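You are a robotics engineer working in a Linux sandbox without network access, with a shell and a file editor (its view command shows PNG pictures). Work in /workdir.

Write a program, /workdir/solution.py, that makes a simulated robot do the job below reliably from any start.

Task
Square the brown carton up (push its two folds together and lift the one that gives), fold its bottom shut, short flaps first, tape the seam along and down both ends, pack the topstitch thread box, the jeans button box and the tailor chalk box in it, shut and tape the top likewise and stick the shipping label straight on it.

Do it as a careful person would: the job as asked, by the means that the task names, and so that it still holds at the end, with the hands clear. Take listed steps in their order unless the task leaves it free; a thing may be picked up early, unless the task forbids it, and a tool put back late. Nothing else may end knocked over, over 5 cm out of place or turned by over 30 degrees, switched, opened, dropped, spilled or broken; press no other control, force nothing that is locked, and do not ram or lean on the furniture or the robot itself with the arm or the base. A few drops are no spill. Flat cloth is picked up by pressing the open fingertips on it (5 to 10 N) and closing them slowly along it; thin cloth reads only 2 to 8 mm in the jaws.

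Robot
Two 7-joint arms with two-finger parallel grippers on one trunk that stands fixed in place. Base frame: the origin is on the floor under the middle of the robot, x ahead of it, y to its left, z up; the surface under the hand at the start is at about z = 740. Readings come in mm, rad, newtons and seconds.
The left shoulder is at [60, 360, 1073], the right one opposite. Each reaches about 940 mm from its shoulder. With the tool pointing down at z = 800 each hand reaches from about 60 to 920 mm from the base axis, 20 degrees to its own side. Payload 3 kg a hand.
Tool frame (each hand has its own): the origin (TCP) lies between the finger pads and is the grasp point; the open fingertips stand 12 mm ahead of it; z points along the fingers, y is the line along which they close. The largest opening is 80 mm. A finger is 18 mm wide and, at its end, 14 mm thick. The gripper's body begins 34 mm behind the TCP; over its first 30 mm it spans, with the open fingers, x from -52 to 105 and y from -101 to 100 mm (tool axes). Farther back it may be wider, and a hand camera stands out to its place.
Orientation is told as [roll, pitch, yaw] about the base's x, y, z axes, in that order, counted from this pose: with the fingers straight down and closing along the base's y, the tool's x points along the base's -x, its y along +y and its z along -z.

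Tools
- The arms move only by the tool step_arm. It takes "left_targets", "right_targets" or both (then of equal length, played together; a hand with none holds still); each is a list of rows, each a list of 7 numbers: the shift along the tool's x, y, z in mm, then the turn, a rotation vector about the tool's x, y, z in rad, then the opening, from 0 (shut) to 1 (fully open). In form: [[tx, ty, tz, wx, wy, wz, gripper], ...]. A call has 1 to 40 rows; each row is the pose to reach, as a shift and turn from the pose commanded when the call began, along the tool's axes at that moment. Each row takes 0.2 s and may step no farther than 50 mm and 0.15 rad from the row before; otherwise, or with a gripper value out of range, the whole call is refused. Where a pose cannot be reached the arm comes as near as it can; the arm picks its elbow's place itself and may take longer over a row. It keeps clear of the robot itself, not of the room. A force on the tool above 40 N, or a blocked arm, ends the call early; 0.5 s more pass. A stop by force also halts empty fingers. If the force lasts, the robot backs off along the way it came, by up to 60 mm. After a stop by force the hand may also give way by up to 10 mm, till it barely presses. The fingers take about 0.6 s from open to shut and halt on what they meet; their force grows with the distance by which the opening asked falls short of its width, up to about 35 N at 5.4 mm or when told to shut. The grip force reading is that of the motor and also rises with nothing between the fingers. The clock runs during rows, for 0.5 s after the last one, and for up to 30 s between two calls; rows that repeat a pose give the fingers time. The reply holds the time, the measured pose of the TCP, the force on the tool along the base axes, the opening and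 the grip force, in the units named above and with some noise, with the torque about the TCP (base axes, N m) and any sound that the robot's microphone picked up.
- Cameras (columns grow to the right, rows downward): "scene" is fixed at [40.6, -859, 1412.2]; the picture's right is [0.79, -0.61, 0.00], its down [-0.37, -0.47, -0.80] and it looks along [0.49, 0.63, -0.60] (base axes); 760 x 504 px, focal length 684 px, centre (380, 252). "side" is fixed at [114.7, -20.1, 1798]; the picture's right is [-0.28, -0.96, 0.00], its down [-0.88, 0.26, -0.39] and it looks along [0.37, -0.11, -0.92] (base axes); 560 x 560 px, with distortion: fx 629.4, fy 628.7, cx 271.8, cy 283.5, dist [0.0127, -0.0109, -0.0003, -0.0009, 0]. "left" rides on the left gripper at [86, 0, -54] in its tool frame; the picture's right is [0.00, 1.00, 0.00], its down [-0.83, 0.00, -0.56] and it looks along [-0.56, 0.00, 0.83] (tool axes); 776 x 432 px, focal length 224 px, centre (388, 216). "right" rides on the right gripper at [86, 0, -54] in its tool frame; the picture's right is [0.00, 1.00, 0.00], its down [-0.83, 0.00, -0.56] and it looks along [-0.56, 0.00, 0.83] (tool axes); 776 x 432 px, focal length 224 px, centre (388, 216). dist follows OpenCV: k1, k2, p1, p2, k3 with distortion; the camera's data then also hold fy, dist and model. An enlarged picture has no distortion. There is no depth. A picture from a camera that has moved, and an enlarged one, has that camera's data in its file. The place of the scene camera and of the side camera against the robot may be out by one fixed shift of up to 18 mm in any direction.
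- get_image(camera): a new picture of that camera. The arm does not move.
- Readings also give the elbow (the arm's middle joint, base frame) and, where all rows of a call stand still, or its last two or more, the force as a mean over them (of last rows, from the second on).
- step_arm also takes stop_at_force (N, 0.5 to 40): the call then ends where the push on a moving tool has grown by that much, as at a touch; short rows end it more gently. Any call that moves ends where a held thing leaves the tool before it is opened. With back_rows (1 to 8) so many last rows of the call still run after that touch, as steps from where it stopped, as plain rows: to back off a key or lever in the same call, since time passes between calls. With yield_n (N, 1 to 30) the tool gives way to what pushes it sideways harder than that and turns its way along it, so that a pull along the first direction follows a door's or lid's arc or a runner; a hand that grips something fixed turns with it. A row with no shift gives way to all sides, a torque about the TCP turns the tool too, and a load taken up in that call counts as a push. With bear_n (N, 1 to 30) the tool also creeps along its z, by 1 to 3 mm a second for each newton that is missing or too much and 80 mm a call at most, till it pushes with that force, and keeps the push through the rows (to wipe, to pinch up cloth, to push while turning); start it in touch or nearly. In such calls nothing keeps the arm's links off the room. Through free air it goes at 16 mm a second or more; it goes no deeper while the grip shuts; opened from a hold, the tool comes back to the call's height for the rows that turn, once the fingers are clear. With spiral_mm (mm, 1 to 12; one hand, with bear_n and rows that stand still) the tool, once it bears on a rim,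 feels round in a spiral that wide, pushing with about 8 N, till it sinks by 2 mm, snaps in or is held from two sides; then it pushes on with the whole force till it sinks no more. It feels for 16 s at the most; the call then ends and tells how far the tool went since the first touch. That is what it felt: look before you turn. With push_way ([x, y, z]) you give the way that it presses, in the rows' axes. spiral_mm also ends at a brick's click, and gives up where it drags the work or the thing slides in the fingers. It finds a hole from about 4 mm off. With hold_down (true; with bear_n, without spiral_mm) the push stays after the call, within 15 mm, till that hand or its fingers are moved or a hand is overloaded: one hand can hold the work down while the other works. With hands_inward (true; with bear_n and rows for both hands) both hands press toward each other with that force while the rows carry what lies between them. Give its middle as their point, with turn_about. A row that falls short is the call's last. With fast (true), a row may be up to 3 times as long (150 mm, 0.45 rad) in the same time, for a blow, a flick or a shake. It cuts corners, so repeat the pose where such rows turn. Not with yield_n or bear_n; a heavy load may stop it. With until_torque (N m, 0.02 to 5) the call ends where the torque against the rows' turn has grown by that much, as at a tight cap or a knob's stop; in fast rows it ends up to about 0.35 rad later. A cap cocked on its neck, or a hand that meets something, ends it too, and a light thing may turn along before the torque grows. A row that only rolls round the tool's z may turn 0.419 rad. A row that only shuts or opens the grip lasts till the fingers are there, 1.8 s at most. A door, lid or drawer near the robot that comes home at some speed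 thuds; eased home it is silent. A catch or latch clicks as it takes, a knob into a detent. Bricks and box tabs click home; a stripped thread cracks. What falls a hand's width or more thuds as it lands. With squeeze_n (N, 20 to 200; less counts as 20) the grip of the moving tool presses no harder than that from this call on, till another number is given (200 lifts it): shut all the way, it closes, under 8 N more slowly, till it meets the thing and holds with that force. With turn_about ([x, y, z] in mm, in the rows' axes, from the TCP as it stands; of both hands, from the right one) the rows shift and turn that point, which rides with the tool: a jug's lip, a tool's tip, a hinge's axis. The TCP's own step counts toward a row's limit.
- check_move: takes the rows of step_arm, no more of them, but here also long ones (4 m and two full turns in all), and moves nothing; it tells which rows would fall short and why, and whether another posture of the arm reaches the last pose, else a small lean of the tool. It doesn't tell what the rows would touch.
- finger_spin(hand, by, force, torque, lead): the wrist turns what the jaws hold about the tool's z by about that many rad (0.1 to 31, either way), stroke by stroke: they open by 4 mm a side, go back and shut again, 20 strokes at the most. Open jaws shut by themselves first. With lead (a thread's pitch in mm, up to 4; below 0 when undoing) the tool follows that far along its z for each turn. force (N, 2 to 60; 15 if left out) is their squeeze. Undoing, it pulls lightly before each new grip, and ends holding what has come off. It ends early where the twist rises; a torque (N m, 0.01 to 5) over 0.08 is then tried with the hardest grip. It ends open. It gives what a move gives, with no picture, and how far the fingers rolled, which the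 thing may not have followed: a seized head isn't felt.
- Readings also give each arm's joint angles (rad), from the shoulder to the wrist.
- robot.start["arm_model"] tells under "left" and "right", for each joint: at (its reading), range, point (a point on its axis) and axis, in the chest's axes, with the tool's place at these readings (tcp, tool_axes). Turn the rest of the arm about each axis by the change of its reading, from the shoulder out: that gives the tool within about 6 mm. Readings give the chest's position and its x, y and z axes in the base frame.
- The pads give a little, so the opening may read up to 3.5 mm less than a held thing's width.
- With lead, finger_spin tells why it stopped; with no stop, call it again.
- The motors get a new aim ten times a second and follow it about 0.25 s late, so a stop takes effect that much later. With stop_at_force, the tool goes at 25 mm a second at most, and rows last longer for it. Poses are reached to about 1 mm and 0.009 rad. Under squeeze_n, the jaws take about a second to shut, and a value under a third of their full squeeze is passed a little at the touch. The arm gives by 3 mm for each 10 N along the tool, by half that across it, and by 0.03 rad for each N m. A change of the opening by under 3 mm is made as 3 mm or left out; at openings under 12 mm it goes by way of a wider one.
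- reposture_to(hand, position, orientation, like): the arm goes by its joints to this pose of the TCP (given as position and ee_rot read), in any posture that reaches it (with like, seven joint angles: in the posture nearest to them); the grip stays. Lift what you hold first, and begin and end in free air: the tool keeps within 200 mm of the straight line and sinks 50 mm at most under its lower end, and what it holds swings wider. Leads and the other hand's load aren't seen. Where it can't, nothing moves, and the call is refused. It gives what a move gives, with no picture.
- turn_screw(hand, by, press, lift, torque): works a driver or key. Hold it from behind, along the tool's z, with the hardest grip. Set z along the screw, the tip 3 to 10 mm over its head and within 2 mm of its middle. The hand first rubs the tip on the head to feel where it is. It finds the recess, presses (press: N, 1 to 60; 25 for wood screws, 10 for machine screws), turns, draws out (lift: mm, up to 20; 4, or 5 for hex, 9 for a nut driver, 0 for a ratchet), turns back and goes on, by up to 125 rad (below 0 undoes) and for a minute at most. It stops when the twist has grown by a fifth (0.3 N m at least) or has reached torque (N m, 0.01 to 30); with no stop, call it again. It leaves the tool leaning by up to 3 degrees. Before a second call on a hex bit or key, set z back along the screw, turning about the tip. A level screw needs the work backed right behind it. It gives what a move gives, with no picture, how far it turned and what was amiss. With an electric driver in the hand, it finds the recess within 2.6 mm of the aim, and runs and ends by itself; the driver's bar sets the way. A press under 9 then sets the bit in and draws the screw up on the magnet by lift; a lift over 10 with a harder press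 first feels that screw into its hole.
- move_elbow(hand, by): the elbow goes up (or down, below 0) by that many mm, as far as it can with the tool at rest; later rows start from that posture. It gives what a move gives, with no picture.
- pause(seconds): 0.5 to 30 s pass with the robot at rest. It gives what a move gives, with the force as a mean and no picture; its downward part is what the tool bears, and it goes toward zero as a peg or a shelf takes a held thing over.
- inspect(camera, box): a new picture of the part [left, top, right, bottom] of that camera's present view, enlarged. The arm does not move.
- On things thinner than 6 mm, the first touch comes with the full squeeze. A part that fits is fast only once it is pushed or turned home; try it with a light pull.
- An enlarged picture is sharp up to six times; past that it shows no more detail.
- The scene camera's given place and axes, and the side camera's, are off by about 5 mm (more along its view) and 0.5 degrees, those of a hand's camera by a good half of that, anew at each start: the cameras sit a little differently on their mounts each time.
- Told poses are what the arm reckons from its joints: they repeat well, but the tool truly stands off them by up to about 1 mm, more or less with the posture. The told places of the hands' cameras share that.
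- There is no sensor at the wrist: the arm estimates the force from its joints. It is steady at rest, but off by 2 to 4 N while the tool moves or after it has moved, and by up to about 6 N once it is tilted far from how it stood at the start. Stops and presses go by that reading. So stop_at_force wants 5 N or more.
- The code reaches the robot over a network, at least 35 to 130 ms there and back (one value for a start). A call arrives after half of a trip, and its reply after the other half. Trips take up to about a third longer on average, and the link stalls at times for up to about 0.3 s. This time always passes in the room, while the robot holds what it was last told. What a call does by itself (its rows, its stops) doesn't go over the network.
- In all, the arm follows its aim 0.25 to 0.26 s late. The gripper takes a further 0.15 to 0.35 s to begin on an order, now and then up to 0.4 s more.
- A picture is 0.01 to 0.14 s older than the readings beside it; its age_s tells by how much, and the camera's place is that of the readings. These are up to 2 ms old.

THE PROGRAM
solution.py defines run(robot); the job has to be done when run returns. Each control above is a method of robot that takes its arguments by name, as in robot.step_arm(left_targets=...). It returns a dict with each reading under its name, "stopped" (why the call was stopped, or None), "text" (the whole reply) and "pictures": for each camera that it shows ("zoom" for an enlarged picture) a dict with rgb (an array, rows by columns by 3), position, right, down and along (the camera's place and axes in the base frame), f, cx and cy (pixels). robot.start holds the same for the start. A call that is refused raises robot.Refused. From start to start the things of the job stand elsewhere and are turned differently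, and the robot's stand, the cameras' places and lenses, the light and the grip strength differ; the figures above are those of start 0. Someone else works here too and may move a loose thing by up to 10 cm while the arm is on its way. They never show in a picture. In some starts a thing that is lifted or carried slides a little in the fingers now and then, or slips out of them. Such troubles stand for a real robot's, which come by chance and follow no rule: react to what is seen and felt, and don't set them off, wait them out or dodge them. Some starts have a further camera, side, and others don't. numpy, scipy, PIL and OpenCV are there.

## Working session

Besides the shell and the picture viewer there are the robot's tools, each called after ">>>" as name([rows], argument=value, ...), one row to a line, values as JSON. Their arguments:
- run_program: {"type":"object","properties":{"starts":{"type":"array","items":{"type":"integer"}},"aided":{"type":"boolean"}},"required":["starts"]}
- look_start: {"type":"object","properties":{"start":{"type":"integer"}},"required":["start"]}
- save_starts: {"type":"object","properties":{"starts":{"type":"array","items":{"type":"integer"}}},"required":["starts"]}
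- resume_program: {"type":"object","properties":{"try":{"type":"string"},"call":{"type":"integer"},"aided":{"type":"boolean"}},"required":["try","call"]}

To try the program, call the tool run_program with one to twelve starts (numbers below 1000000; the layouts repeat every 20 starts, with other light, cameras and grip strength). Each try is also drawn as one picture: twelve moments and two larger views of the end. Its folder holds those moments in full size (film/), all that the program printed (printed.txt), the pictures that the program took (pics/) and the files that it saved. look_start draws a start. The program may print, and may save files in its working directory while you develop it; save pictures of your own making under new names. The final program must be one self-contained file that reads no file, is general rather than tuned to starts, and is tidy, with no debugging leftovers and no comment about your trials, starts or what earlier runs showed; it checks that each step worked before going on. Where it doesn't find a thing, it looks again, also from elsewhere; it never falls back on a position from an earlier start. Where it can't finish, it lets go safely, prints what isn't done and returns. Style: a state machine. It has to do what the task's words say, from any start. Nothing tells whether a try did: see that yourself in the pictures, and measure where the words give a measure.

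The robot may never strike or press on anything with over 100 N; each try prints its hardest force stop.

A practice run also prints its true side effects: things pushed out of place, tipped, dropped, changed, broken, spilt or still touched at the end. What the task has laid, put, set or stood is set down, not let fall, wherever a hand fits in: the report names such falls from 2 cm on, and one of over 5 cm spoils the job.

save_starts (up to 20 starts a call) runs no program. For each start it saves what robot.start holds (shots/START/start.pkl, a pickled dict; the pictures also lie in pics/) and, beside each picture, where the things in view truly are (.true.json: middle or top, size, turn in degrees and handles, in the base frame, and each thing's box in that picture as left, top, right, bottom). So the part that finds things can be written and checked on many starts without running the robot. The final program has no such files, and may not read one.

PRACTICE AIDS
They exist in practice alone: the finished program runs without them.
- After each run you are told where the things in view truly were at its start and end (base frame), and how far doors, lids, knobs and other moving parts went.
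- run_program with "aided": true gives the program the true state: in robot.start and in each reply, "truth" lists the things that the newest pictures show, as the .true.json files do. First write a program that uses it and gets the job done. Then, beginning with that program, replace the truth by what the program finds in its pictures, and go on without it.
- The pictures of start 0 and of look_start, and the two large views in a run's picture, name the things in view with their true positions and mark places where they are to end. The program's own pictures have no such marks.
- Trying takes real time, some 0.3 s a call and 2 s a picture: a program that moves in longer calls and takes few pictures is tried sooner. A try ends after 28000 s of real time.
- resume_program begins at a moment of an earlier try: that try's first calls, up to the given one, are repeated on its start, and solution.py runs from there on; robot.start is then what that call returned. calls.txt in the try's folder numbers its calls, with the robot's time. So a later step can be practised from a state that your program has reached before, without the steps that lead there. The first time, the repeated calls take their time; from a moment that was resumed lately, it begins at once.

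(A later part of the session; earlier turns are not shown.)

```bash
cd /workdir; cat src/d_paths.py src/z_dev.py
```

```text
# ---------------------------------------------------------------- paths, each in the frame of its thing
# The flat or lying carton: x across the folds, from the middle of the lower long wall; y toward the top flaps.
# The standing carton: x along the seam, from its middle.

ACROSS, ALONG = -90, 18                 # the seam's yaw for the short flaps; for the long flaps and the tape
CREASE_TIME = 4                         # seconds for which a crease is held bent, so that it sets
ROLLER = vec(-187, -33.5, 0)            # the tape gun's roller, in the frame of the tool that holds it
GUN_GRIP = Pose(vec(-48, -15.5, 29), down(0), 44)


def flat_press(across):
    """Both hands on the flat carton, to each side of its middle on a line at this yaw."""
    return {hand: Pose(vec(75, 0, 24) + 95 * SIDE[hand] * (rot(Z, across) @ X),
                       down(across + 90 + 90 * SIDE[hand]) @ rot(Y, -10), 40) for hand in HANDS}


def fold_stop(angle):
    """The left fingers as a stop at the left fold. The hand leans out of the way as the wall rises."""
    lean = np.interp(angle, (35, 70), (0, 30))
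    R = rot(Y, -lean)
    return Pose(vec(-112, 0, 5 + 0.3 * lean) + R @ vec(-9, 0, 9), R @ down(0), 64)


def fold_arc(angle):
    """Where the right fold is, when the short walls stand at this angle."""
    return vec(110 + 150 * cos(angle), 0, 150 * sin(angle))


def fold_pusher(angle):
    """The right fingers at the right fold. They meet a flat carton high up, where a push has a lever to open it."""
    return Pose(fold_arc(angle) + vec(9, 0, np.interp(angle, (6, 25), (14, 9))), down(180), 64)


def lift_fold(touch, start, angles):
    """From a touch on the right fold at the start angle, squeezes the folds together and carries that fold up."""
    squeezes = np.interp(angles, (2, 2.8, 5.5, 7, 12, 25, 45), (0, 2, 17, 17, 14, 8, 4))
    return [{"left": fold_stop(angle),
             "right": Pose(touch + fold_pusher(angle).p - fold_pusher(start).p - squeeze * X)}
            for angle, squeeze in zip(angles, squeezes)]


def bend_over(corner, start, angles):
    """The right fingers on the upper corner, which is here at the start angle."""
    return only("right", *(Pose(corner + fold_arc(angle) - fold_arc(start)) for angle in angles))


def tube_pinch(angle, slant):
    """The left fingers about the upper long flap at the bottom end of the lying carton."""
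    return Pose(vec(WIDTH * cos(angle) - 30, -119, WIDTH * sin(angle) + 1), frame(rot(Z, -slant) @ Y, Z), 40)


def on_flap(hinge, out, angle, reach, tips, inner=False):
    """The TCP's place at which the fingertips, given from the TCP, lie on a flap that is folded inward by the angle."""
    along = Z * cos(angle) - out * sin(angle)
    normal = (Z * sin(angle) + out * cos(angle)) * (-1 if inner else 1)
    return hinge + along * (reach - np.mean(tips @ along)) + normal * (2 - min(tips @ normal))


def short_flap_way(stance, angle, up=0, back=0):
    """Both hands, each with its inner finger on a short flap."""
    way = {}
    for hand in HANDS:
        out = -SIDE[hand] * X
        R = rot(Y, -SIDE[hand] * np.interp(angle, (110, 160), (30, 8))) @ down(90)
        tips = np.array([R @ vec(0, -SIDE[hand] * y, 12) for y in (40, 54)])
        reach = np.interp(angle, (0, 90, 135), (55, 48, 36))
        p = on_flap(out * 112 + Z * (stance.middle + SHORT_HINGE), out, angle, reach, tips)
        way[hand] = Pose(p + up * Z + back * out, R, 80)
    return way


def long_flap_way(stance, angle, up=0, back=0, inner=False):
    """Both hands, each with both fingers on the outer or the inner face of a long flap."""
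    way = {}
    for hand in HANDS:
        out = SIDE[hand] * Y
        R = rot(X, -SIDE[hand] * (25 if inner else 32)) @ down(-90 * SIDE[hand])
        tips = np.array([R @ vec(x, 0, 12) for x in (-9, 9)])
        reach = 58 if inner else np.interp(angle, (0, 90), (55, 48))
        p = on_flap(out * WIDTH / 2 + Z * (stance.middle + LONG_HINGE), out, angle, reach, tips, inner)
        way[hand] = Pose(p + up * Z + back * out, R, 80)
    return way


def gun_way(stance, x, h, lean, y=0):
    """The gun with its roller at x and at h over the top. The handle leans toward the near end by `lean`."""
    R = rot(Y, -lean) @ frame(Y, X)
    return {"right": Pose(vec(x, y, stance.top + h) - R @ ROLLER, R)}


# The roller's x, its height over the top and the gun's lean, from the far wall to the cut at the near wall.
TAPE_APPROACH = ((40, 60, -10, -170), (110, 50, -10, -60), (134, 25, -10), (134, -42, -10))
TAPE_FAR_END = ((121, -42, -10), (121, -6, -10), (124, 6, -10), (123, 17, -10), (116, 19, -10), (107, 17, -10),
                (104, 11.5, -10), (60, 11.5, -10))
TAPE_TOP = ((0, 11.5, 0), (-40, 11.5, 10), (-90, 11.5, 20), (-110, 10.5, 20))
TAPE_NEAR_CORNER = ((-125, 12, 35), (-134, 6, 48), (-134, -15, 48))
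TAPE_NEAR_END = ((-124, -15, 48), (-124, -42, 48))
TAPE_CUT = ((-124, -42, 36), (-165, -45, 30))


def flap_press(stance, h):
    """The left fingers on both long flaps, near the end that is taped last."""
    return Pose(vec(-70, 0, stance.top + 12 + h), down(0), 64 if h > 0 else 48)


def edge_hold(stance, h, out=0):
    """The left fingers on the left edge of the top, clear of the gun."""
    R = rot(X, -35) @ down(-90)
    return Pose(vec(10, 66 + out, stance.top + 5 + h) - 12 * R[:, 2], R, 56)


def clamp_way(middle, yaw, roll, half):
    """Both hands with their fingertips `half` to each side of a point, rolled with the carton about its cross axis."""
    way = {}
    for hand in HANDS:
        out = SIDE[hand] * (rot(Z, yaw) @ Y)
        R = rot(out, SIDE[hand] * roll) @ frame(-out, np.cross(out, Z)) @ rot(Y, 12 * cos(roll))
        way[hand] = Pose(middle + out * (half + 9 * abs(R[:, 0] @ out)) - 12 * R[:, 2], R, 80)
    return way


CLAMP = 73.25
CLAMP_POSTURES = {"left": (1.0, 0.5, -0.1, 2.1, 2.66, 0.8, -2.85), "right": (-0.2, 0.46, 0, 2.2, 0.8, 1.3, -2.7)}
Quarter = namedtuple("Quarter", "start end yaws roll")
QUARTERS = (Quarter(vec(-50, 0, 149), vec(19, -29, 163), (0, -15), 0),
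            Quarter(vec(-61, -7.5, 163), vec(36, -41, 113), (-15, -23), 90))


def quarter_turn(quarter):
    """Lifts the clamped carton a little and rolls it forward onto its next side."""
    ways = []
    for part in np.linspace(0, 1, 7):
        middle = quarter.start + part * (quarter.end - quarter.start)
        middle[2] = 14 + quarter.start[2] * cos(90 * part) + quarter.end[2] * sin(90 * part)
        ways.append(clamp_way(middle, np.interp(part, (0, 1), quarter.yaws), quarter.roll + 90 * part, CLAMP))
    return ways


def good_grip(name, offset=0, turn=0):
    """The left fingers about the top of a box, across its width, with the camera tipped up."""
    _, width, height = GOODS[name].size
    return Pose(vec(offset, 0, height + 1), down(turn) @ rot(Y, 15), width + 12)


def label_hold(pitch):
    """Tool axes with the fingers pointing forward and down, one over the other."""
    return frame(vec(cos(pitch), 0, -sin(pitch)), Z) @ rot(Y, 15)


LABEL_POSTURE = (0.03, 0.54, 0.72, 2.31, -1.76, 1.1, 0.69)
LABEL_MIDDLE = vec(25, 34, UPRIGHT.top)
LABEL_LAYING = [Pose(LABEL_MIDDLE + (x, 0, h), label_hold(46)) for x, h in ((-1, 140), (-1, 93), (-19, 72), (-34, 48), (-39, 30))]
LABEL_RETREAT = [Pose(LABEL_MIDDLE + (x, 0, h), label_hold(46)) for x, h in ((-54, 34), (-74, 45))]


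# ---------------------------------------------------------------- room on the table

Block = namedtuple("Block", "place length width height slope", defaults=(0,))


def blocks_of(name, place):
    """The room that a thing takes."""
    if name in GOODS:
        return [Block(place, *GOODS[name].size)]
    if name == "label":
        return [Block(place.moved(22), 120, 120, FEEDER_HEIGHT + 2), Block(place, *LABEL_SIZE, FEEDER_HEIGHT + 2)]
    if name == "gun":
        return [Block(place.moved(-86, -15), 130, 24, 46), Block(place.moved(30, 10), 116, 108, 60),
                Block(place.moved(110, -32, -35), 100, 36, 57)]
    return [Block(place.moved(150), 300, 430, 270, 60)] if name == "leaflet" else []


def clearance(points, blocks):
    """About how far the nearest of the points is from the blocks."""
    least = 100.0
    for block in blocks:
        x, y, h = block.place.local(points).T
        gaps = np.maximum(np.maximum(abs(x) - block.length / 2, abs(y) - block.width / 2), h - block.height)
        if block.slope:
            gaps = np.maximum(gaps, h * cos(block.slope) - (x + block.length / 2) * sin(block.slope))
        least = min(least, gaps.min())
    return least


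def hand_points(pose):
    """Points on the fingers, body, camera and wrist of a hand."""
    half = (80 if pose.opening is None else pose.opening) / 2
    fingers = grid((-9, 9), (half, half + 14), (12, -5)), grid((-9, 9), [half + 26], [-25])
    parts = [*fingers, *(finger * (1, -1, 1) for finger in fingers), grid((-18, 18), span(-101, 101, 26), (-34, -110)),
             grid([-52], (-17, 17), (-47, -83)), grid((50, 78, 96, 113), (-18, 18), (-44, -88))]
    for x, y, radius, z in ((0, 0, 46, -115), (0, 0, 48, -180), (0, 0, 50, -245), (-44, 44, 26, -132)):
        parts.append(np.insert(circle(x, y, radius, 8), 2, z, 1))
    return np.vstack(parts) @ pose.R.T + pose.p


def swept(ways):
    return np.vstack([hand_points(pose) for way in ways for pose in way.values()])


def footprint(x0, x1, y0, y1):
    return grid(span(x0, x1, 25), span(y0, y1, 25), [0])


FLAT_FOOTPRINT = footprint(-112, 262, -128, 128)


def squaring_room():
    ways = [{"left": fold_stop(a), "right": fold_pusher(a)} for a in (2, 12, 55, 84)]
    ways += only("left", shifted(fold_stop(2), -14 * X), shifted(fold_stop(84), vec(-25, 0, 30)))
    leaning_wall = np.vstack([grid([-110 - h], span(-128, 128, 32), [h]) for h in (35, 55, 75, 106)])
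    return np.vstack([swept(ways + only("right", shifted(fold_pusher(2), 9 * X))), FLAT_FOOTPRINT, leaning_wall])


def taping_room(stance):
    guns = [gun_way(stance, *stop) for stop in (*TAPE_APPROACH, TAPE_NEAR_CORNER[1], TAPE_CUT[-1])]
    outline_of_gun = np.insert(np.vstack([circle(-82, 26, 56, 12), patch(104, 104, -11, 11)]), 2, 0, 1)
    points = [swept(guns)] + [outline_of_gun @ way["right"].R.T + way["right"].p for way in guns]
    points += [np.insert(circle(0, 0, radius, 36), 2, 0, 1) for radius in (100, 140)]
    if stance == BOTTOM_UP:
        ways = [clamp_way(q.start, q.yaws[0], q.roll, 100) for q in QUARTERS] + quarter_turn(QUARTERS[0])[1:4]
        ways += [clamp_way(q.end, q.yaws[1], q.roll + 90, 100) for q in QUARTERS]
        points += [swept(ways), footprint(-130, 100, -130, 40)]
    return np.vstack(points)


def wrist_room(pose):
    """How far the left wrist is from the axis of the right shoulder."""
    return norm((pose.p - 210 * pose.R[:, 2])[:2] - (60, -360))


def reach_left(hand, pose):
    """By how much an arm could stretch farther than it does at this pose."""
    way = (pose.p - 210 * pose.R[:, 2] - (60, 360 * SIDE[hand], 1073)) @ pose.R
    return 719 - np.hypot(norm(way[:2]) - 88, way[2])


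def suits_arms(place, stance):
    """Whether the arms reach a carton here, and the gun's handle and the wrist that lays the label pass the shoulder."""
    ways = placed([gun_way(stance, *stop) for stop in TAPE_APPROACH] + only("left", flap_press(stance, 110)), place)
    gun = placed([gun_way(stance, *TAPE_NEAR_CORNER[1])], place)[0]["right"]
    label = placed(only("left", LABEL_RETREAT[-1]), place)[0]["left"]
    return (min(reach_left(hand, pose) for way in ways for hand, pose in way.items()) > 18
            and norm((gun.p + 104 * gun.R[:, 0])[:2] - (90, -325)) > 98
            and (stance == BOTTOM_UP or wrist_room(label) > 212))


def roomiest(places, points, blocks, cost):
    """The place with enough room about the points, or the most, at the least cost; and the room there."""
    rooms = [min(clearance(place.world(points), blocks), 22) for place in places]
    best = int(np.argmax([room - cost(place) for room, place in zip(rooms, places)]))
    return places[best], rooms[best]


# ================================================================ dev wrapper
import pickle, time, traceback, re
LAST = {}
np.set_printoptions(precision=1, suppress=True, linewidth=170)
class TRD(dict):
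    def __missing__(self, k):
        if self: raise KeyError(k)
        return {"now": None}
TR = TRD(); LOG = []; NCALL = [0]
def r1(v): return np.round(np.array(v, float), 1).tolist()
_call = Arms.call
def call(self, control, **a):
    NCALL[0] += 1
    r = _call(self, control, **a)
    if "truth" in r:
        self.truth = {t["name"].replace("brown carton ", ""): t for t in r["truth"]}
        for n, t in self.truth.items():
            if "centre" not in t: continue
            mine = JOB and (any(l.name.split()[-1] in n for l in JOB[0].held.values()) or n == "brown carton" or "inside" in n or any(g in n for g in JOB[0].packed))
            if "moves" not in t and not mine and n in LAST and norm(np.subtract(t["centre"], LAST[n])) > 6: print("   [%d] MOVED" % NCALL[0], n, LAST[n], t["centre"], t.get("yaw"), t.get("tilt"))
            LAST[n] = t["centre"]
        for l in (JOB[0].held.values() if JOB else ()):
            for n in list(LAST):
                if l.name.split()[-1] in n and (l.name not in GOODS or l.name == n): del LAST[n]
        TR.update(self.truth)
    ex = [l[:110] for l in r["text"].split("\n") if l and not l.startswith(("left_", "right_", "chest", "clock", "stops so", "left joints", "right joints")) and "as much as was asked" not in l]
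    if ex and control in ("step_arm", "reposture_to", "pause"):
        if all(re.fullmatch(r"heard: (rip|snap|, )*", l) for l in ex): print(" <%s>" % "".join(w[0] for w in re.findall("rip|snap", ex[0])), end="")
        else: print("   [%d]" % NCALL[0], ex)
    if control == "step_arm" and ex and ("reach" in r["text"] or r["stopped"]) and "as much" not in r["text"]:
        print("      ", *[(r1(r[h + "_position"]), r1(r[h + "_ft_force"]), np.round(r[h + "_joint angles"], 2).tolist()) for h in HANDS])
    return r
Arms.call = call
_view = Cameras.view
def view(self, hand, points=None):
    v = _view(self, hand, points)
    LOG.append(dict(n=NCALL[0], hand=hand, state=JOB[0].state, cam={k: x for k, x in v.picture.items() if k != "rgb"}, png=cv2.imencode(".png", v.picture["rgb"])[1],
                    opening=self.arms.width(hand), mount=self.mounts[hand], truth=dict(TR), seen=list(getattr(self.arms, "truth", {})), stance=tuple(JOB[0].stance),
                    guess=JOB[0].carton_place and tuple(JOB[0].carton_place), things={k: tuple(p) for k, p in JOB[0].things.items()}, table=JOB[0].table and tuple(JOB[0].table)))
    return v
Cameras.view = view
JOB = []
class Stop(Exception): pass
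def true_things(T):
    P = lambda n, dy=0: Place(*T[n]["centre"][:2], T[n]["yaw"] + dy) if n in T else None
    return dict(gun=P("red tape gun"), label=P("shipping label", 90), flat=P("brown carton"), **{n: P(n) for n in GOODS})
def true_carton(T, stance, guess):
    e = "bottom" if stance[0] > 100 else "top"
    F = {n: T[f"{n} {e} flap"] for n in ("front", "back", "left", "right")}; P = {n: np.array(f["pivot"], float) for n, f in F.items()}
    c = (P["front"] + P["back"]) / 2; d = P["right"] - P["left"]; place = Place(c[0], c[1], np.degrees(np.arctan2(d[1], d[0]))).facing(-36)
    L = {n: place.local(p) for n, p in P.items()}
    s = sorted(("left", "right"), key=lambda n: L[n][0]); l = sorted(("front", "back"), key=lambda n: L[n][1])
    return Carton(place, (L[l[1]][0] - L[l[0]][0]) / 154, [F[n]["now"] for n in s], [F[n]["now"] for n in l], 1), L[l[0]][2]
def diff(a, b, per=360): return r1([a.x - b.x, a.y - b.y, wrap(a.yaw - b.yaw, per)]) if a and b else None
class Dev(Job):
    state = ""
    def note(self, *w):
        t = " ".join(str(np.rint(x).astype(int).tolist()).replace(" ", "") if isinstance(x, (np.ndarray, float)) else str(x) for x in w)
        NOTES.append("[%d] %s" % (NCALL[0], t))
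        if VERBOSE or w[0] in SHOW: print("  ", t)
    def flaps(self):
        e = "bottom" if self.stance[0] > 100 else "top"
        return [TR.get(f"{n} {e} flap", {}).get("now") for n in ("left", "right", "front", "back")], TR.get("right wall", {}).get("now")
    def see_lying(self):
        f = Job.see_lying(self); t = true_things(TR)["flat"] if TR else None
        print("   lying", r1(f.place), r1(f.angle), "s%.2f" % f.score, *(["err", diff(f.place, t), r1(f.angle - TR["right wall"]["now"])] if t else [])); return f
    def see_carton(self):
        f = Job.see_carton(self)
        try: t, h = true_carton(TR, self.stance, self.carton_place); e = diff(f.place, t.place, 180) + [float(max(abs(np.r_[f.short, f.long] - np.r_[t.short, t.long])[2 * (min(t.long) > 35):]))]
        except KeyError: e = [0]
        if VERBOSE or max(map(abs, e[:3])) > 2 or e[-1] > 5 or f.score < 0.62: print("   carton", r1(f.place), np.rint([f.skew, *f.short, *f.long]).astype(int).tolist(), "s%.2f" % f.score, "err", r1(e))
        return f
    def close_look(self, name, *a):
        p = Job.close_look(self, name, *a); e = diff(p, true_things(TR)[name], 180 if name in GOODS else 360) or [0]
        if VERBOSE or max(map(abs, e)) > 2: print("   close", name, r1(p), "err", e)
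        return p
    def choose_work_place(self):
        Job.choose_work_place(self); print("   work place", r1(self.work_place))
    def drag_flat(self, a, b):
        print("   drag to", r1(b)); Job.drag_flat(self, a, b)
def wrap_state(name):
    def f(self):
        print("[%d]%s" % (NCALL[0], "" if name == self.state else " " + name), end=""); self.state = name
        SNAP[NCALL[0]] = (name, {k: v for k, v in self.__dict__.items() if k not in ("arms", "cameras", "last_look", "survey", "views")}, self.cameras.mounts, dict(self.arms.aim))
        SNAP[NCALL[0]] = plain(SNAP[NCALL[0]])
        if name in STOP: raise Stop()
        try: nxt = getattr(Job, name)(self)
        except Setback:
            FAILS.append(name)
            Image.fromarray(self.arms.call("get_image", camera="scene")["pictures"]["scene"]["rgb"]).save("fail%d.png" % len(FAILS))
            if len(FAILS) > MAXFAIL: traceback.print_exc(limit=-3); raise Stop()
            raise
        if name == "survey":
            print("   table", r1(self.table), "leaflet", self.things.get("leaflet") and r1(self.things["leaflet"]), "mounts", [r1(m) for m in self.cameras.mounts.values()])
            print("   err", [diff(self.things[n], p, 180 if n in GOODS else 360) for n, p in true_things(TR).items()])
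        return nxt
    setattr(Dev, name, f)
def plain(x):
    if isinstance(x, Place): return "Place(%r,%r,%r)" % tuple(map(float, x))
    if isinstance(x, Stance): return "Stance(%r,%r)" % tuple(x)
    if isinstance(x, Load): return "Load(%s,%s,%s)" % tuple(map(plain, x))
    if isinstance(x, Pose): return "Pose(%s,%s,%s)" % tuple(map(plain, x))
    if isinstance(x, np.ndarray): return "np.array(%r)" % x.tolist()
    if isinstance(x, dict): return "{%s}" % ",".join("%r:%s" % (k, plain(v)) for k, v in x.items())
    if isinstance(x, (list, tuple)): return ("[%s]" if isinstance(x, list) else "(%s,)") % ",".join(map(plain, x))
    return repr(x.item() if isinstance(x, np.generic) else x)
from PIL import Image
SNAP = {}; FAILS = []; NOTES = []; SHOW = ("tape", "label", "packed")
for _n in STATES: wrap_state(_n)
def run(robot):
    if RESUME: robot.start["pictures"] = {h: robot.get_image(camera=h)["pictures"][h] for h in HANDS}
    job = Dev(robot); JOB.append(job)
    if RESUME:
        NCALL[0], (name, d, job.cameras.mounts, aim) = RESUME
        job.__dict__.update(d); job.survey = lambda: name; NCALL[0] += 2
        for h in HANDS: job.arms.aim[h] = job.arms.aim[h]._replace(opening=aim[h].opening)
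    try: experiment(job) if 'experiment' in globals() else job.run()
    except Stop: print("stopped")
    except Exception: traceback.print_exc(limit=-4, file=__import__("sys").stdout)
    print("END t=%.0f calls=%d fails=%s" % (job.arms.reply["clock"], NCALL[0], FAILS))
    open("notes.txt", "w").write("\n".join(NOTES) + "\n"); pickle.dump(LOG, open("views.pkl", "wb")); pickle.dump(SNAP, open("snap.pkl", "wb"))
```

```bash
cd /workdir; cat src/b_vision.py
```

```text
# ---------------------------------------------------------------- pictures

class View:
    """A picture of a hand camera. `mount` corrects the camera's told place: shift, then turn, in its own axes."""

    def __init__(self, picture, mount, opening=80):
        self.picture, self.gap = picture, opening / 220 - 0.04
        self.centre = vec(picture["cx"], picture["cy"]) - 0.5
        self.rgb = cv2.GaussianBlur(picture["rgb"].astype(np.float32) + 8, (0, 0), 0.7)
        self.set_mount(mount)

    def set_mount(self, mount):
        told = np.column_stack([self.picture[k] for k in ("right", "down", "along")])
        self.eye = self.picture["position"] + told @ mount[:3]
        self.axes = told @ Rotation.from_rotvec(np.radians(mount[3:])).as_matrix()

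    def project(self, points):
        c = (points - self.eye) @ self.axes
        return c[..., :2] / np.maximum(c[..., 2:], 1) * self.picture["f"] + self.centre

    def scale(self, points):
        """Pixels for each mm."""
        return self.picture["f"] / np.maximum((points - self.eye) @ self.axes[:, 2], 1)

    def shows(self, points):
        """Which points lie in the picture and clear of the camera's own fingers."""
        pixels = self.project(points)
        right, below = np.moveaxis((pixels - self.centre) / self.picture["f"], -1, 0)
        clear = (below < 0.26) | ((abs(right) < self.gap) & (below < 0.8))
        return (pixels > 3).all(-1) & (pixels < np.subtract(self.rgb.shape[1::-1], 4)).all(-1) & clear

    def sample(self, pixels):
        """Colours at an array of pixels."""
        flat = pixels.reshape(len(pixels), -1, 2).astype(np.float32)
        values = cv2.remap(self.rgb, flat[..., 0], flat[..., 1], cv2.INTER_LINEAR, borderMode=cv2.BORDER_REPLICATE)
        return values.reshape(*pixels.shape[:-1], 3)


class Plan:
    """A view redrawn as seen from straight above, true to scale at one height. Rows run along x."""

    def __init__(self, view, xs, ys, h, step):
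        self.xs, self.ys, self.step = np.arange(*xs, step), np.arange(*ys, step), step
        points = grid(self.xs, self.ys, [TABLE_Z + h]).reshape(len(self.xs), len(self.ys), 3)
        self.log, self.valid = np.log(view.sample(view.project(points))), view.shows(points)
        self.chroma = -np.diff(self.log, axis=-1)

    def like(self, colour, spread):
        return np.exp(-0.5 * (norm(self.chroma - colour) / spread) ** 2)

    def white(self):
        return self.like((0.01, 0.03), 0.14)

    def above_surroundings(self, values, radius, amount):
        """From 0 to 1: whether the values lie below or above those around them."""
        values = values.astype(np.float32)
        return 0.5 + 0.5 * np.tanh((values - cv2.GaussianBlur(values, (0, 0), radius / self.step)) / amount)

    def match(self, layers, yaws):
        """The place at which a pattern fits best, and its score.

        A layer is a map from 0 to 1 and the points of the pattern at which it should be high; the worst layer counts.
        """
        layers = [(np.where(self.valid, values, 0.3).astype(np.float32), points) for values, points in layers]
        half = int(max(norm(points).max() for _, points in layers) / self.step) + 2
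        best = (0.0, Place(0, 0, 0))
        for yaw in yaws:
            scores = []
            for values, points in layers:
                cells = np.rint(points @ rot(Z, yaw)[:2, :2].T / self.step).astype(int) + half
                kernel = np.zeros((2 * half + 1,) * 2, np.float32)
                np.add.at(kernel, tuple(cells.T), 1 / len(cells))
                scores.append(cv2.filter2D(values, -1, kernel, borderType=cv2.BORDER_CONSTANT))
            score = 0.8 * np.min(scores, 0) + 0.2 * np.mean(scores, 0)
            i, j = np.unravel_index(score.argmax(), score.shape)
            if score[i, j] > best[0]:
                best = (float(score[i, j]), Place(self.xs[i], self.ys[j], yaw))
        return best


def patch(x0, x1, y0, y1):
    return grid(span(x0, x1, 2.5), span(y0, y1, 2.5))


def outline(length, width):
    x, y = length / 2, width / 2
    return np.vstack([patch(-x, x, -y, -y), patch(-x, x, y, y), patch(-x, -x, -y, y), patch(x, x, -y, y)])


def circle(x, y, radius, count=24):
    angles = np.arange(count) * 360 / count
    return np.column_stack([x + radius * cos(angles), y + radius * sin(angles)])


# ---------------------------------------------------------------- fitting wire models

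Shape = namedtuple("Shape", "edges faces")      # edges: pairs of points; faces: parallelograms that hide what is behind
Fit = namedtuple("Fit", "place extras score matches")


def loop(corners):
    corners = np.asarray(corners, float)
    return list(np.stack([corners, np.roll(corners, -1, 0)], 1))


def rectangle(x0, x1, y0, y1, h):
    return np.array([(x0, y0, h), (x1, y0, h), (x1, y1, h), (x0, y1, h)], float)


def ring(x, y, radius, h):
    return loop([(*point, h) for point in circle(x, y, radius)])


def unhidden(points, eye, faces):
    """Which points can be seen from the eye past the faces."""
    free = np.ones(len(points), bool)
    rays = points - eye
    for corner, a, _, b in faces:
        sides = np.array([a - corner, b - corner])
        normal = np.cross(*sides)
        part = (corner - eye) @ normal / (rays @ normal + 1e-9)
        inside = (eye + part[:, None] * rays - corner) @ np.linalg.pinv(sides)
        free &= ~((part > 0) & ((1 - part) * norm(rays) > 4) & (inside > 0.005).all(1) & (inside < 0.995).all(1))
    return free


class Wire:
    """Points along the edges of a model that one view can see. Its values are x, y, yaw and the model's extras."""

    def __init__(self, view, model, values):
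        self.view, self.model = view, model
        shape, place = model(*values[3:]), Place(*values[:3])
        eye = place.local(view.eye)
        counts = [max(1, int(norm(b - a) / min(5, norm(eye) / 70))) for a, b in shape.edges]
        self.edge = np.repeat(np.arange(len(counts)), counts)
        self.part = np.concatenate([(np.arange(n) + 0.5) / n for n in counts])[:, None]
        points = self.local(values)[0]
        seen = view.shows(place.world(points)) & unhidden(points, eye, shape.faces)
        self.edge, self.part, self.share = self.edge[seen], self.part[seen], seen.mean()

    def local(self, values):
        a, b = np.array(self.model(*values[3:]).edges)[self.edge].transpose(1, 0, 2)
        return a + self.part * (b - a), unit(b - a)

    def pixels(self, values):
        return self.view.project(Place(*values[:3]).world(self.local(values)[0]))

    def probe(self, values, offsets):
        """Looks across the edges. Gives pixels, normals, pixels per mm and the strength of an edge at each offset."""
        points, ways = self.local(values)
        place = Place(*values[:3])
        pixels = self.view.project(place.world(points))
        along = unit(self.view.project(place.world(points + ways)) - pixels + 1e-9)
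        normals = along[:, ::-1] * (1, -1)
        scale = self.view.scale(place.world(points))
        shift = offsets[None, :, None] * (scale[:, None] * normals)[:, None]
        before, after = (sum(self.view.sample(pixels[:, None] + shift + (k * along + s * normals)[:, None])
                             for k in (-2, 0, 2)) for s in (-1, 1))
        steep = norm(after - before) + norm(np.diff(after - before, axis=-1))
        peaks = steep >= cv2.dilate(steep, np.ones((1, 2 * int(4 / scale.mean()) + 3), np.uint8))
        peaks[:, [0, -1]] = False
        ratio = np.log(after / before)
        size = norm(ratio) + 2 * norm(np.diff(ratio, axis=-1))
        return pixels, normals, scale, peaks * size ** 2 / (size ** 2 + 0.12 ** 2)


def fit(views, model, guess, spread, blurs=(4, 2.5, 1.5, 1, 0.7)):
    """Draws a wire model onto the edges in some views. `spread` tells how far each value may be from the guess."""
    guess, spread = np.array(guess, float), np.array(spread, float)
    values = guess.copy()
    for blur in blurs:
        wires = [wire for wire in (Wire(view, model, values) for view in views) if len(wire.edge) > 10]
        if not wires:
            return Fit(Place(*guess[:3]), guess[3:], 0.0, None)
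        offsets = span(-3 * blur, 3 * blur, 0.25)
        pixels, normals, scale, strength = map(np.concatenate, zip(*(wire.probe(values, offsets) for wire in wires)))
        moved = [np.concatenate([wire.pixels(values + 0.1 * e) for wire in wires]) for e in np.eye(len(values))]
        slopes = (((np.array(moved) - pixels) * normals).sum(-1) * 10 / scale).T
        change = np.zeros(len(values))
        for _ in range(6):
            pull = strength * np.exp(-0.5 * ((offsets - (slopes @ change)[:, None]) / blur) ** 2)
            total = pull.sum(1)
            aims, weights = pull @ offsets / (total + 1e-9), total / (total + 0.3)
            weighted = slopes.T * weights / (4 * blur ** 2)
            change = np.linalg.solve(weighted @ slopes + np.diag(spread ** -2),
                                     weighted @ aims + (guess - values) / spread ** 2)
        values += change
    score = np.mean((strength * (abs(offsets - (slopes @ change)[:, None]) < 1.6)).max(1)) * min(1, len(pixels) / 30)
    matches = (wires[0], pixels + (aims * scale)[:, None] * normals, normals * (weights / scale)[:, None])
    return Fit(Place(*values[:3]), values[3:], float(score), matches)


class EdgeMaps:
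    """For some views: how well an edge in each of twelve directions is borne out near each pixel."""

    def __init__(self, views):
        self.views, self.maps = views, []
        for view in views:
            log = np.log(view.rgb)
            channels = np.dstack([log, 1.5 * np.diff(log, axis=-1)])
            maps = []
            for angle in range(0, 180, 15):
                along, across = (grid(*[np.arange(-5, 6)] * 2)[:, ::-1] @ rot(Z, angle)[:2, :2]).T
                kernel = (across * np.exp(-0.5 * (along / 2.2) ** 2 - 0.5 * (across / 0.9) ** 2)).reshape(11, 11)
                maps.append(norm(cv2.filter2D(channels, -1, 2 * kernel / abs(kernel).sum())))
            size = np.array(maps)
            strength = size ** 2 / (size ** 2 + 0.12 ** 2) * (size / (size.max(0) + 1e-6)) ** 4
            self.maps.append(np.array([cv2.GaussianBlur(cv2.dilate(each, np.ones((3, 3))), (0, 0), 1.2)
                                       for each in strength]) - 0.3)

    def evidence(self, model, values, shifts=np.zeros((1, 3))):
        """How much speaks for a model with these values, at each of some shifts."""
        place, total = Place(*values[:3]), 0
        for view, maps in zip(self.views, self.maps):
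            points, ways = (each[::2] for each in Wire(view, model, values).local(values))
            right, below = (view.project(place.world(points + ways)) - view.project(place.world(points))).T
            direction = np.rint(np.degrees(np.arctan2(below, right)) / 15).astype(int) % 12
            u, v = np.rint(view.project(place.world(points) + shifts[:, None])).astype(int).T
            total += maps[direction[:, None], v.clip(0, maps.shape[1] - 1), u.clip(0, maps.shape[2] - 1)].sum(0)
        return total

    def locate(self, model, guess, extras, reach, turn):
        """The evidence for the best place about the guess, and the values there."""
        shifts = grid(span(-reach, reach, 5), span(-reach, reach, 5), [0])
        options = []
        for yaw in guess.yaw + span(-turn, turn, 3):
            evidence = self.evidence(model, vec(guess.x, guess.y, yaw, *extras), shifts)
            options.append((evidence.max(), (*(shifts[evidence.argmax(), :2] + guess[:2]), yaw, *extras)))
        return max(options)

    def settle(self, model, values, spread, ranges):
        """Fits the model, after trying each of its last values over the whole of its range."""
        values = np.array(values)
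        for _ in range(2):
            for index, trials in enumerate(ranges, len(values) - len(ranges)):
                options = np.repeat([values], len(trials) + 1, 0)
                options[1:, index] = trials
                values = max(options, key=lambda each: self.evidence(model, each)[0] - 0.03 * abs(each - values).sum())
            found = fit(self.views, model, values, spread, (4, 2.5, 1.5, 1.2))
            values = vec(*found.place, *found.extras)
        return self.evidence(model, values)[0], found

    def seek(self, model, guess, shapes, spread, ranges):
        """The best fit of a hinged model, near the guess or else farther off. `shapes` are likely sets of its extras."""
        for reach, turn in ((25, 9), (130, 39)):
            starts = sorted((self.locate(model, guess, extras, reach, turn) for extras in shapes), reverse=True)
            _, found = max((self.settle(model, values, spread, ranges) for _, values in starts[:2]), key=lambda s: s[0])
            if found.score > 0.62:
                break
        return found if found.score > 0.5 else None


def pads_model(rise):
    """The outline of the pads of the open fingers, in the tool's frame."""
    half = np.array([(9.1, 42, 10.3), (9.1, 49.2, 10.3), (9.1, 49.2, -3.8), (-9.7, 48.9, -3.8), (-9.7, 42, -3.8)])
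    return Shape([edge for s in (-1, 1) for edge in loop(half * (1, s, 1) + rise * Z)[:-1]], [])


def find_pads(picture, p, R):
    """The camera's own open fingers. The picture is told in the frame of the tool, which is at p with the axes R."""
    axes = {key: picture[key] @ R for key in ("right", "down", "along")}
    view = View({**picture, **axes, "position": (picture["position"] - p) @ R + TABLE_Z * Z}, np.zeros(6), 1000)
    return best_of(fit([view], pads_model, (x, 0, 0, z), (4, 4, 0.5, 4), (3, 2, 1.2, 0.7, 0.4))
                   for x, z in product((-2, 2), (-4, 0, 4)))


def calibrate(sightings, pads):
    """The cameras' mounts with which the pads are where they belong and each thing is at one place; and these places.

    A sighting is the hand, the thing's name and its fit.
    """
    places = {name: found.place for _, name, found in sightings}
    names = list(places)

    def misses(found, mount, values):
        wire, pixels, normals = found.matches
        wire.view.set_mount(mount)
        return ((wire.pixels(values) - pixels) * normals).sum(1)

    def errors(values):
        mounts = dict(zip(HANDS, values[:12].reshape(2, 6)))
        parts = [values[:12] / np.tile((1, 1, 1, 0.12, 0.12, 0.12), 2)]
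        parts += [misses(found, mounts[hand], np.zeros(4)) for hand, found in pads.items() if found.score > 0.85]
        for hand, name, found in sightings:
            x, y, yaw = values[12:].reshape(-1, 3)[names.index(name)]
            parts.append(0.5 * misses(found, mounts[hand], (x, y, wrap(yaw, 180, found.place.yaw))))
        return np.concatenate(parts)

    start = np.concatenate([np.zeros(12)] + [places[name] for name in names])
    values = least_squares(errors, start, loss="soft_l1", max_nfev=25).x
    return dict(zip(HANDS, values[:12].reshape(2, 6))), dict(zip(names, map(Place._make, values[12:].reshape(-1, 3))))


# ---------------------------------------------------------------- the things of the job

Lying = namedtuple("Lying", "place angle score")
Carton = namedtuple("Carton", "place skew short long score")    # flap angles, inward: at -x and +x, at -y and +y


def good_model(name):
    length, width, height = GOODS[name].size
    top = rectangle(-length / 2, length / 2, -width / 2, width / 2, height)
    paper = rectangle(5.7 - length / 2, length / 2 - 5.7, 5.7 - width / 2, width / 2 - 5.7, height)
    return lambda: Shape(loop(top) + loop(paper), [])


def label_model():
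    """The label on its feeder; x points from the free edge of the label over the feeder."""
    x, y = np.divide(LABEL_SIZE, 2)
    return Shape(loop(rectangle(-x - 1, x - 1, -y, y, FEEDER_HEIGHT)), [])


def gun_model():
    """The tape gun on its side; x points from the handle to the roller."""
    top, bottom = rectangle(-150.5, -23.5, -26.5, -6, 43), rectangle(-150.5, -23.5, -26.5, -6, 13)
    rings = ring(36.8, 9.3, 37.7, 53.3) + ring(36.8, 9.3, 54, 52.5) + ring(139.5, -49, 12, 55)
    sides = [np.array([a, b, b - 30 * Z, a - 30 * Z]) for a, b in loop(top)]
    return Shape(rings + loop(top) + loop(bottom)[::2], [top] + sides)


def flat_model():
    """The flat carton about the middle of its lower long wall; x points across the folds, to the long upper panel."""
    edges = []
    for s in (-1, 1):
        edges += [((-107, s * 123, 7), (36, s * 123, 12)), ((42, s * 127, 12), (257, s * 127, 12))]
        edges += [((x, s * 52, h), (x, s * 123, h)) for x, h in ((-107, 7), (36, 12), (42, 12), (257, 12))]
    edges += [((x, -46, h), (x, 46, h)) for x, h in ((-110, 7), (260, 12))]
    return Shape(list(np.array(edges, float)), [])


def tube_model(angle):
    """The lying carton with its short walls at this angle, in the frame of the flat one."""
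    rise = WIDTH * vec(cos(angle), 0, sin(angle))
    folds = np.array([-LENGTH / 2 * X, LENGTH / 2 * X, LENGTH / 2 * X + rise, rise - LENGTH / 2 * X]) + 2 * Z
    edges, faces = [], []
    for (a, b), hinge in zip(loop(folds), (LONG_HINGE, SHORT_HINGE) * 2):
        end, inset = (hinge + FLAP) * Y, 4 * unit(b - a)
        faces.append(np.array([a - end, b - end, b + end, a + end]))
        edges += [(a - 123 * Y, a + 123 * Y)] + [(a + inset + s * end, b - inset + s * end) for s in (-1, 1)]
    return Shape(edges, faces)


def carton_model(stance):
    """The standing carton. Its extras are the skew of its short walls and the angles of the upper flaps."""
    def model(skew, *angles):
        shear = np.eye(3) + np.outer(X, Y) * sin(skew)
        edges, faces = [], []
        for out, angle in zip((-X, X, -Y, Y), angles):
            depth, breadth, hinge = (LENGTH, WIDTH, SHORT_HINGE) if out[0] else (WIDTH, LENGTH, LONG_HINGE)
            side, middle, top = shear @ np.cross(Z, out), shear @ out * depth / 2, Z * (stance.middle + hinge)
            a, b = (middle + 1.5 * out + side * s * (breadth / 2 + 1.5) for s in (-1, 1))
            c, d = (middle + top + side * s * (breadth / 2 - 4) for s in (-1, 1))
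            flap = FLAP * (Z * cos(angle) - out * sin(angle))
            faces += [np.array([a, b, b + top, a + top]), np.array([c, d, d + flap, c + flap])]
            edges += [(a + 2 * Z, b + 2 * Z), (a + 2 * Z, a + Z * (stance.middle + SHORT_HINGE)), *loop(faces[-1])]
        return Shape(edges, faces)
    return model


def sealed_model(stance):
    """The carton with its upper end taped. Its extra is the skew of its short walls."""
    def model(skew):
        top = rectangle(-LENGTH / 2 - 1.5, LENGTH / 2 + 1.5, -WIDTH / 2 - 1.5, WIDTH / 2 + 1.5, stance.top)
        top[:, 0] += top[:, 1] * sin(skew)
        foot = top * (1, 1, 0) + 2 * Z
        tape = rectangle(-LENGTH / 2, LENGTH / 2, -TAPE_WIDTH / 2, TAPE_WIDTH / 2, stance.top)
        walls = [np.array([*upper, *lower[::-1]]) for upper, lower in zip(loop(top), loop(foot))]
        return Shape(loop(top) + loop(foot) + list(zip(top, foot)) + loop(tape)[::2], [top] + walls)
    return model


def find_lying(views, guess):
    """The place of the lying carton and the angle of its short walls, or None."""
    flat = best_of(find_flat(view, *around(guess.moved(75), 330)) for view in views)
    flat = flat and fit(views, flat_model, flat.place, (5, 5, 3))
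    if flat and flat.score > 0.7:
        return Lying(flat.place.facing(-90, 360), 2, flat.score)
    tube = EdgeMaps(views).seek(tube_model, guess, [[a] for a in span(5, 110, 7)], (8, 8, 4, 5), [span(2, 130, 2)])
    return tube and Lying(tube.place.facing(-90, 360), max(2, tube.extras[0]), tube.score)


def find_carton(views, guess, stance):
    shapes = [(0, short, short, long, long) for short, long in ((0, 0), (0, -40), (95, 0), (95, -40), (95, 52))]
    found = EdgeMaps(views).seek(carton_model(stance), guess, shapes, (8, 8, 4, 3, 6, 6, 6, 6),
                                 [span(-30, 110, 5)] * 2 + [span(-70, 90, 5)] * 2)
    if found is None:
        return None
    place = found.place.facing(-36)
    order = 1 if abs(place.yaw - found.place.yaw) < 90 else -1
    return Carton(place, found.extras[0], found.extras[1:3][::order], found.extras[3:][::order], found.score)


def find_sealed(views, guess, stance):
    """The carton, if tape holds its upper end shut."""
    found = EdgeMaps(views).seek(sealed_model(stance), guess, [[0]], (8, 8, 4, 3), [])
    if found and max(tape_share(view, found.place, seam_points(stance)) for view in views) > 0.25:
        return Carton(found.place.facing(guess.yaw), found.extras[0], (90, 90), (90, 90), found.score)
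    return None


def seam_points(stance):
    return grid(span(-100, 100, 8), (-12, 12), [stance.top])


def tail_points(stance, end):
    return grid([end * (LENGTH / 2 + 1.5)], (-8, 8), stance.top - span(12, 40, 4))


def tape_share(view, place, points):
    """The share of these points on the carton that is more orange than the card to the sides of the tape."""
    def orange(where):
        return -np.diff(np.log(view.sample(view.project(place.world(where))))) @ (0.5, 1)

    card = [np.median(orange(points * (1, 0, 1) + across * Y)) for across in (-45, 45)]
    return np.mean(orange(points) > max(card) + 0.18)


def refine(view, model, score, place, least):
    if score < least:
        return None
    found = fit([view], model, place, (10, 10, 6))
    return found if found.score > 0.4 else None


def best_of(fits):
    return max(filter(None, fits), key=lambda found: found.score, default=None)


def find_good(view, name, xs, ys, h=0):
    (length, width, height), colour = GOODS[name]
    plan = Plan(view, xs, ys, h + height, 2)
    shade = np.clip((plan.chroma - (0.1, 0.15)) @ unit(np.subtract(colour, (0.1, 0.15))) / 0.45, 0, 1)
    hue = np.exp(-0.5 * (norm(unit(plan.chroma + 1e-6) - unit(colour)) / 0.3) ** 2)
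    layers = [(plan.white(), outline(length - 19, width - 19)), (shade * hue, outline(length - 5, width - 5))]
    return refine(view, good_model(name), *plan.match(layers, range(0, 180, 5)), 0.4)


def find_label(view, xs, ys):
    plan = Plan(view, xs, ys, FEEDER_HEIGHT, 2.5)
    length, width = LABEL_SIZE
    bright = plan.above_surroundings(plan.log[..., 1], 30, 0.3)
    rim = np.vstack([patch(-20, 75, -52, -45), patch(-20, 75, 45, 52), patch(64, 75, -45, 45)])
    layers = [(plan.white() * bright, outline(length - 9, width - 9)), (1 - bright, rim),
              (plan.like((-0.05, -0.1), 0.2), rim)]
    return refine(view, label_model, *plan.match(layers, range(-90, 91, 5)), 0.45)


def find_stuck_label(view, place):
    """The label on the top of the carton that stands at this place."""
    plan = Plan(view, *around(place, 170), UPRIGHT.top, 2)
    length, width = LABEL_SIZE
    layers = [(plan.white(), outline(length - 8, width - 8)), (1 - plan.white(), outline(length + 10, width + 10))]
    top = Shape(loop(rectangle(-length / 2, length / 2, -width / 2, width / 2, UPRIGHT.top + 1)), [])
    return refine(view, lambda: top, *plan.match(layers, place.yaw + span(-45, 45, 3)), 0.45)


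def find_gun(view, xs, ys):
    plan = Plan(view, xs, ys, 50, 3)
    red = np.clip((plan.chroma @ (1, -0.6) - 0.35) / 0.3, 0, 1)
    orange = np.clip((plan.chroma @ (0.5, 1) - 0.55) / 0.3, 0, 1) * (1 - red)
    layers = [(red, circle(36, 9.5, 28)), (orange, circle(36, 9.5, 46)), (red, patch(-135, -35, -19, -12))]
    score, place = plan.match(layers, range(0, 360, 4))
    return best_of(refine(view, gun_model, score, place.moved(36, 9.5, turn).moved(-36, -9.5), 0.45)
                   for turn in (-10, -5, 0, 5, 10))


def find_flat(view, xs, ys):
    plan = Plan(view, xs, ys, 10, 3)
    card = plan.above_surroundings(plan.chroma.sum(-1) + 0.25 * plan.log[..., 1], 9, 0.03)
    layers = [(card, outline(354, 240)), (1 - card, outline(380, 264))]
    score, place = plan.match(layers, range(0, 180, 2))
    return best_of(refine(view, flat_model, score, place.moved(turn=turn).moved(-75), 0.55) for turn in (0, 180))


def find_leaflet(view, xs, ys):
    """The middle of the foot of the instruction card that stands at the back of the table, or None."""
    plan = Plan(view, xs, ys, 5, 4)
    white = plan.white() * plan.above_surroundings(plan.log[..., 1], 40, 0.2)
    ends = np.vstack([patch(2, 8, -245, -225), patch(2, 8, 225, 245)])
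    layers = [(white, patch(4, 9, -205, 205)), (1 - white, patch(-14, -6, -205, 205)), (1 - white, ends)]
    score, place = plan.match(layers, range(-24, 25, 2))
    return place if score > 0.5 else None


def straight_edges(plan, axis):
    """How strongly an edge runs right across the plan, at each step along this axis."""
    steps = norm(np.gradient(cv2.GaussianBlur(plan.log, (0, 0), 1), axis=axis))
    steps = np.moveaxis(np.where(plan.valid, steps, np.nan), axis, 0)
    return np.array([np.nanpercentile(row, 25) if np.isfinite(row).mean() > 0.6 else 0 for row in steps])


def find_table(view):
    """The near right corner of the table, or None."""
    plan = Plan(view, (120, 520), (-680, 200), 0, 3)
    strength = straight_edges(plan, 0)
    if strength.max() < 0.04:
        return None
    last = np.flatnonzero(strength > max(0.04, 0.3 * strength.max()))[-1]
    front = plan.xs[max(0, last - 3):][strength[max(0, last - 3):last + 1].argmax()]
    plan = Plan(view, (front + 20, front + 250), (-1050, -560), 0, 3)
    strength = straight_edges(plan, 1)
    return Place(float(front), plan.ys[strength.argmax()] + 8.0, 0) if strength.max() > 0.08 else None
```

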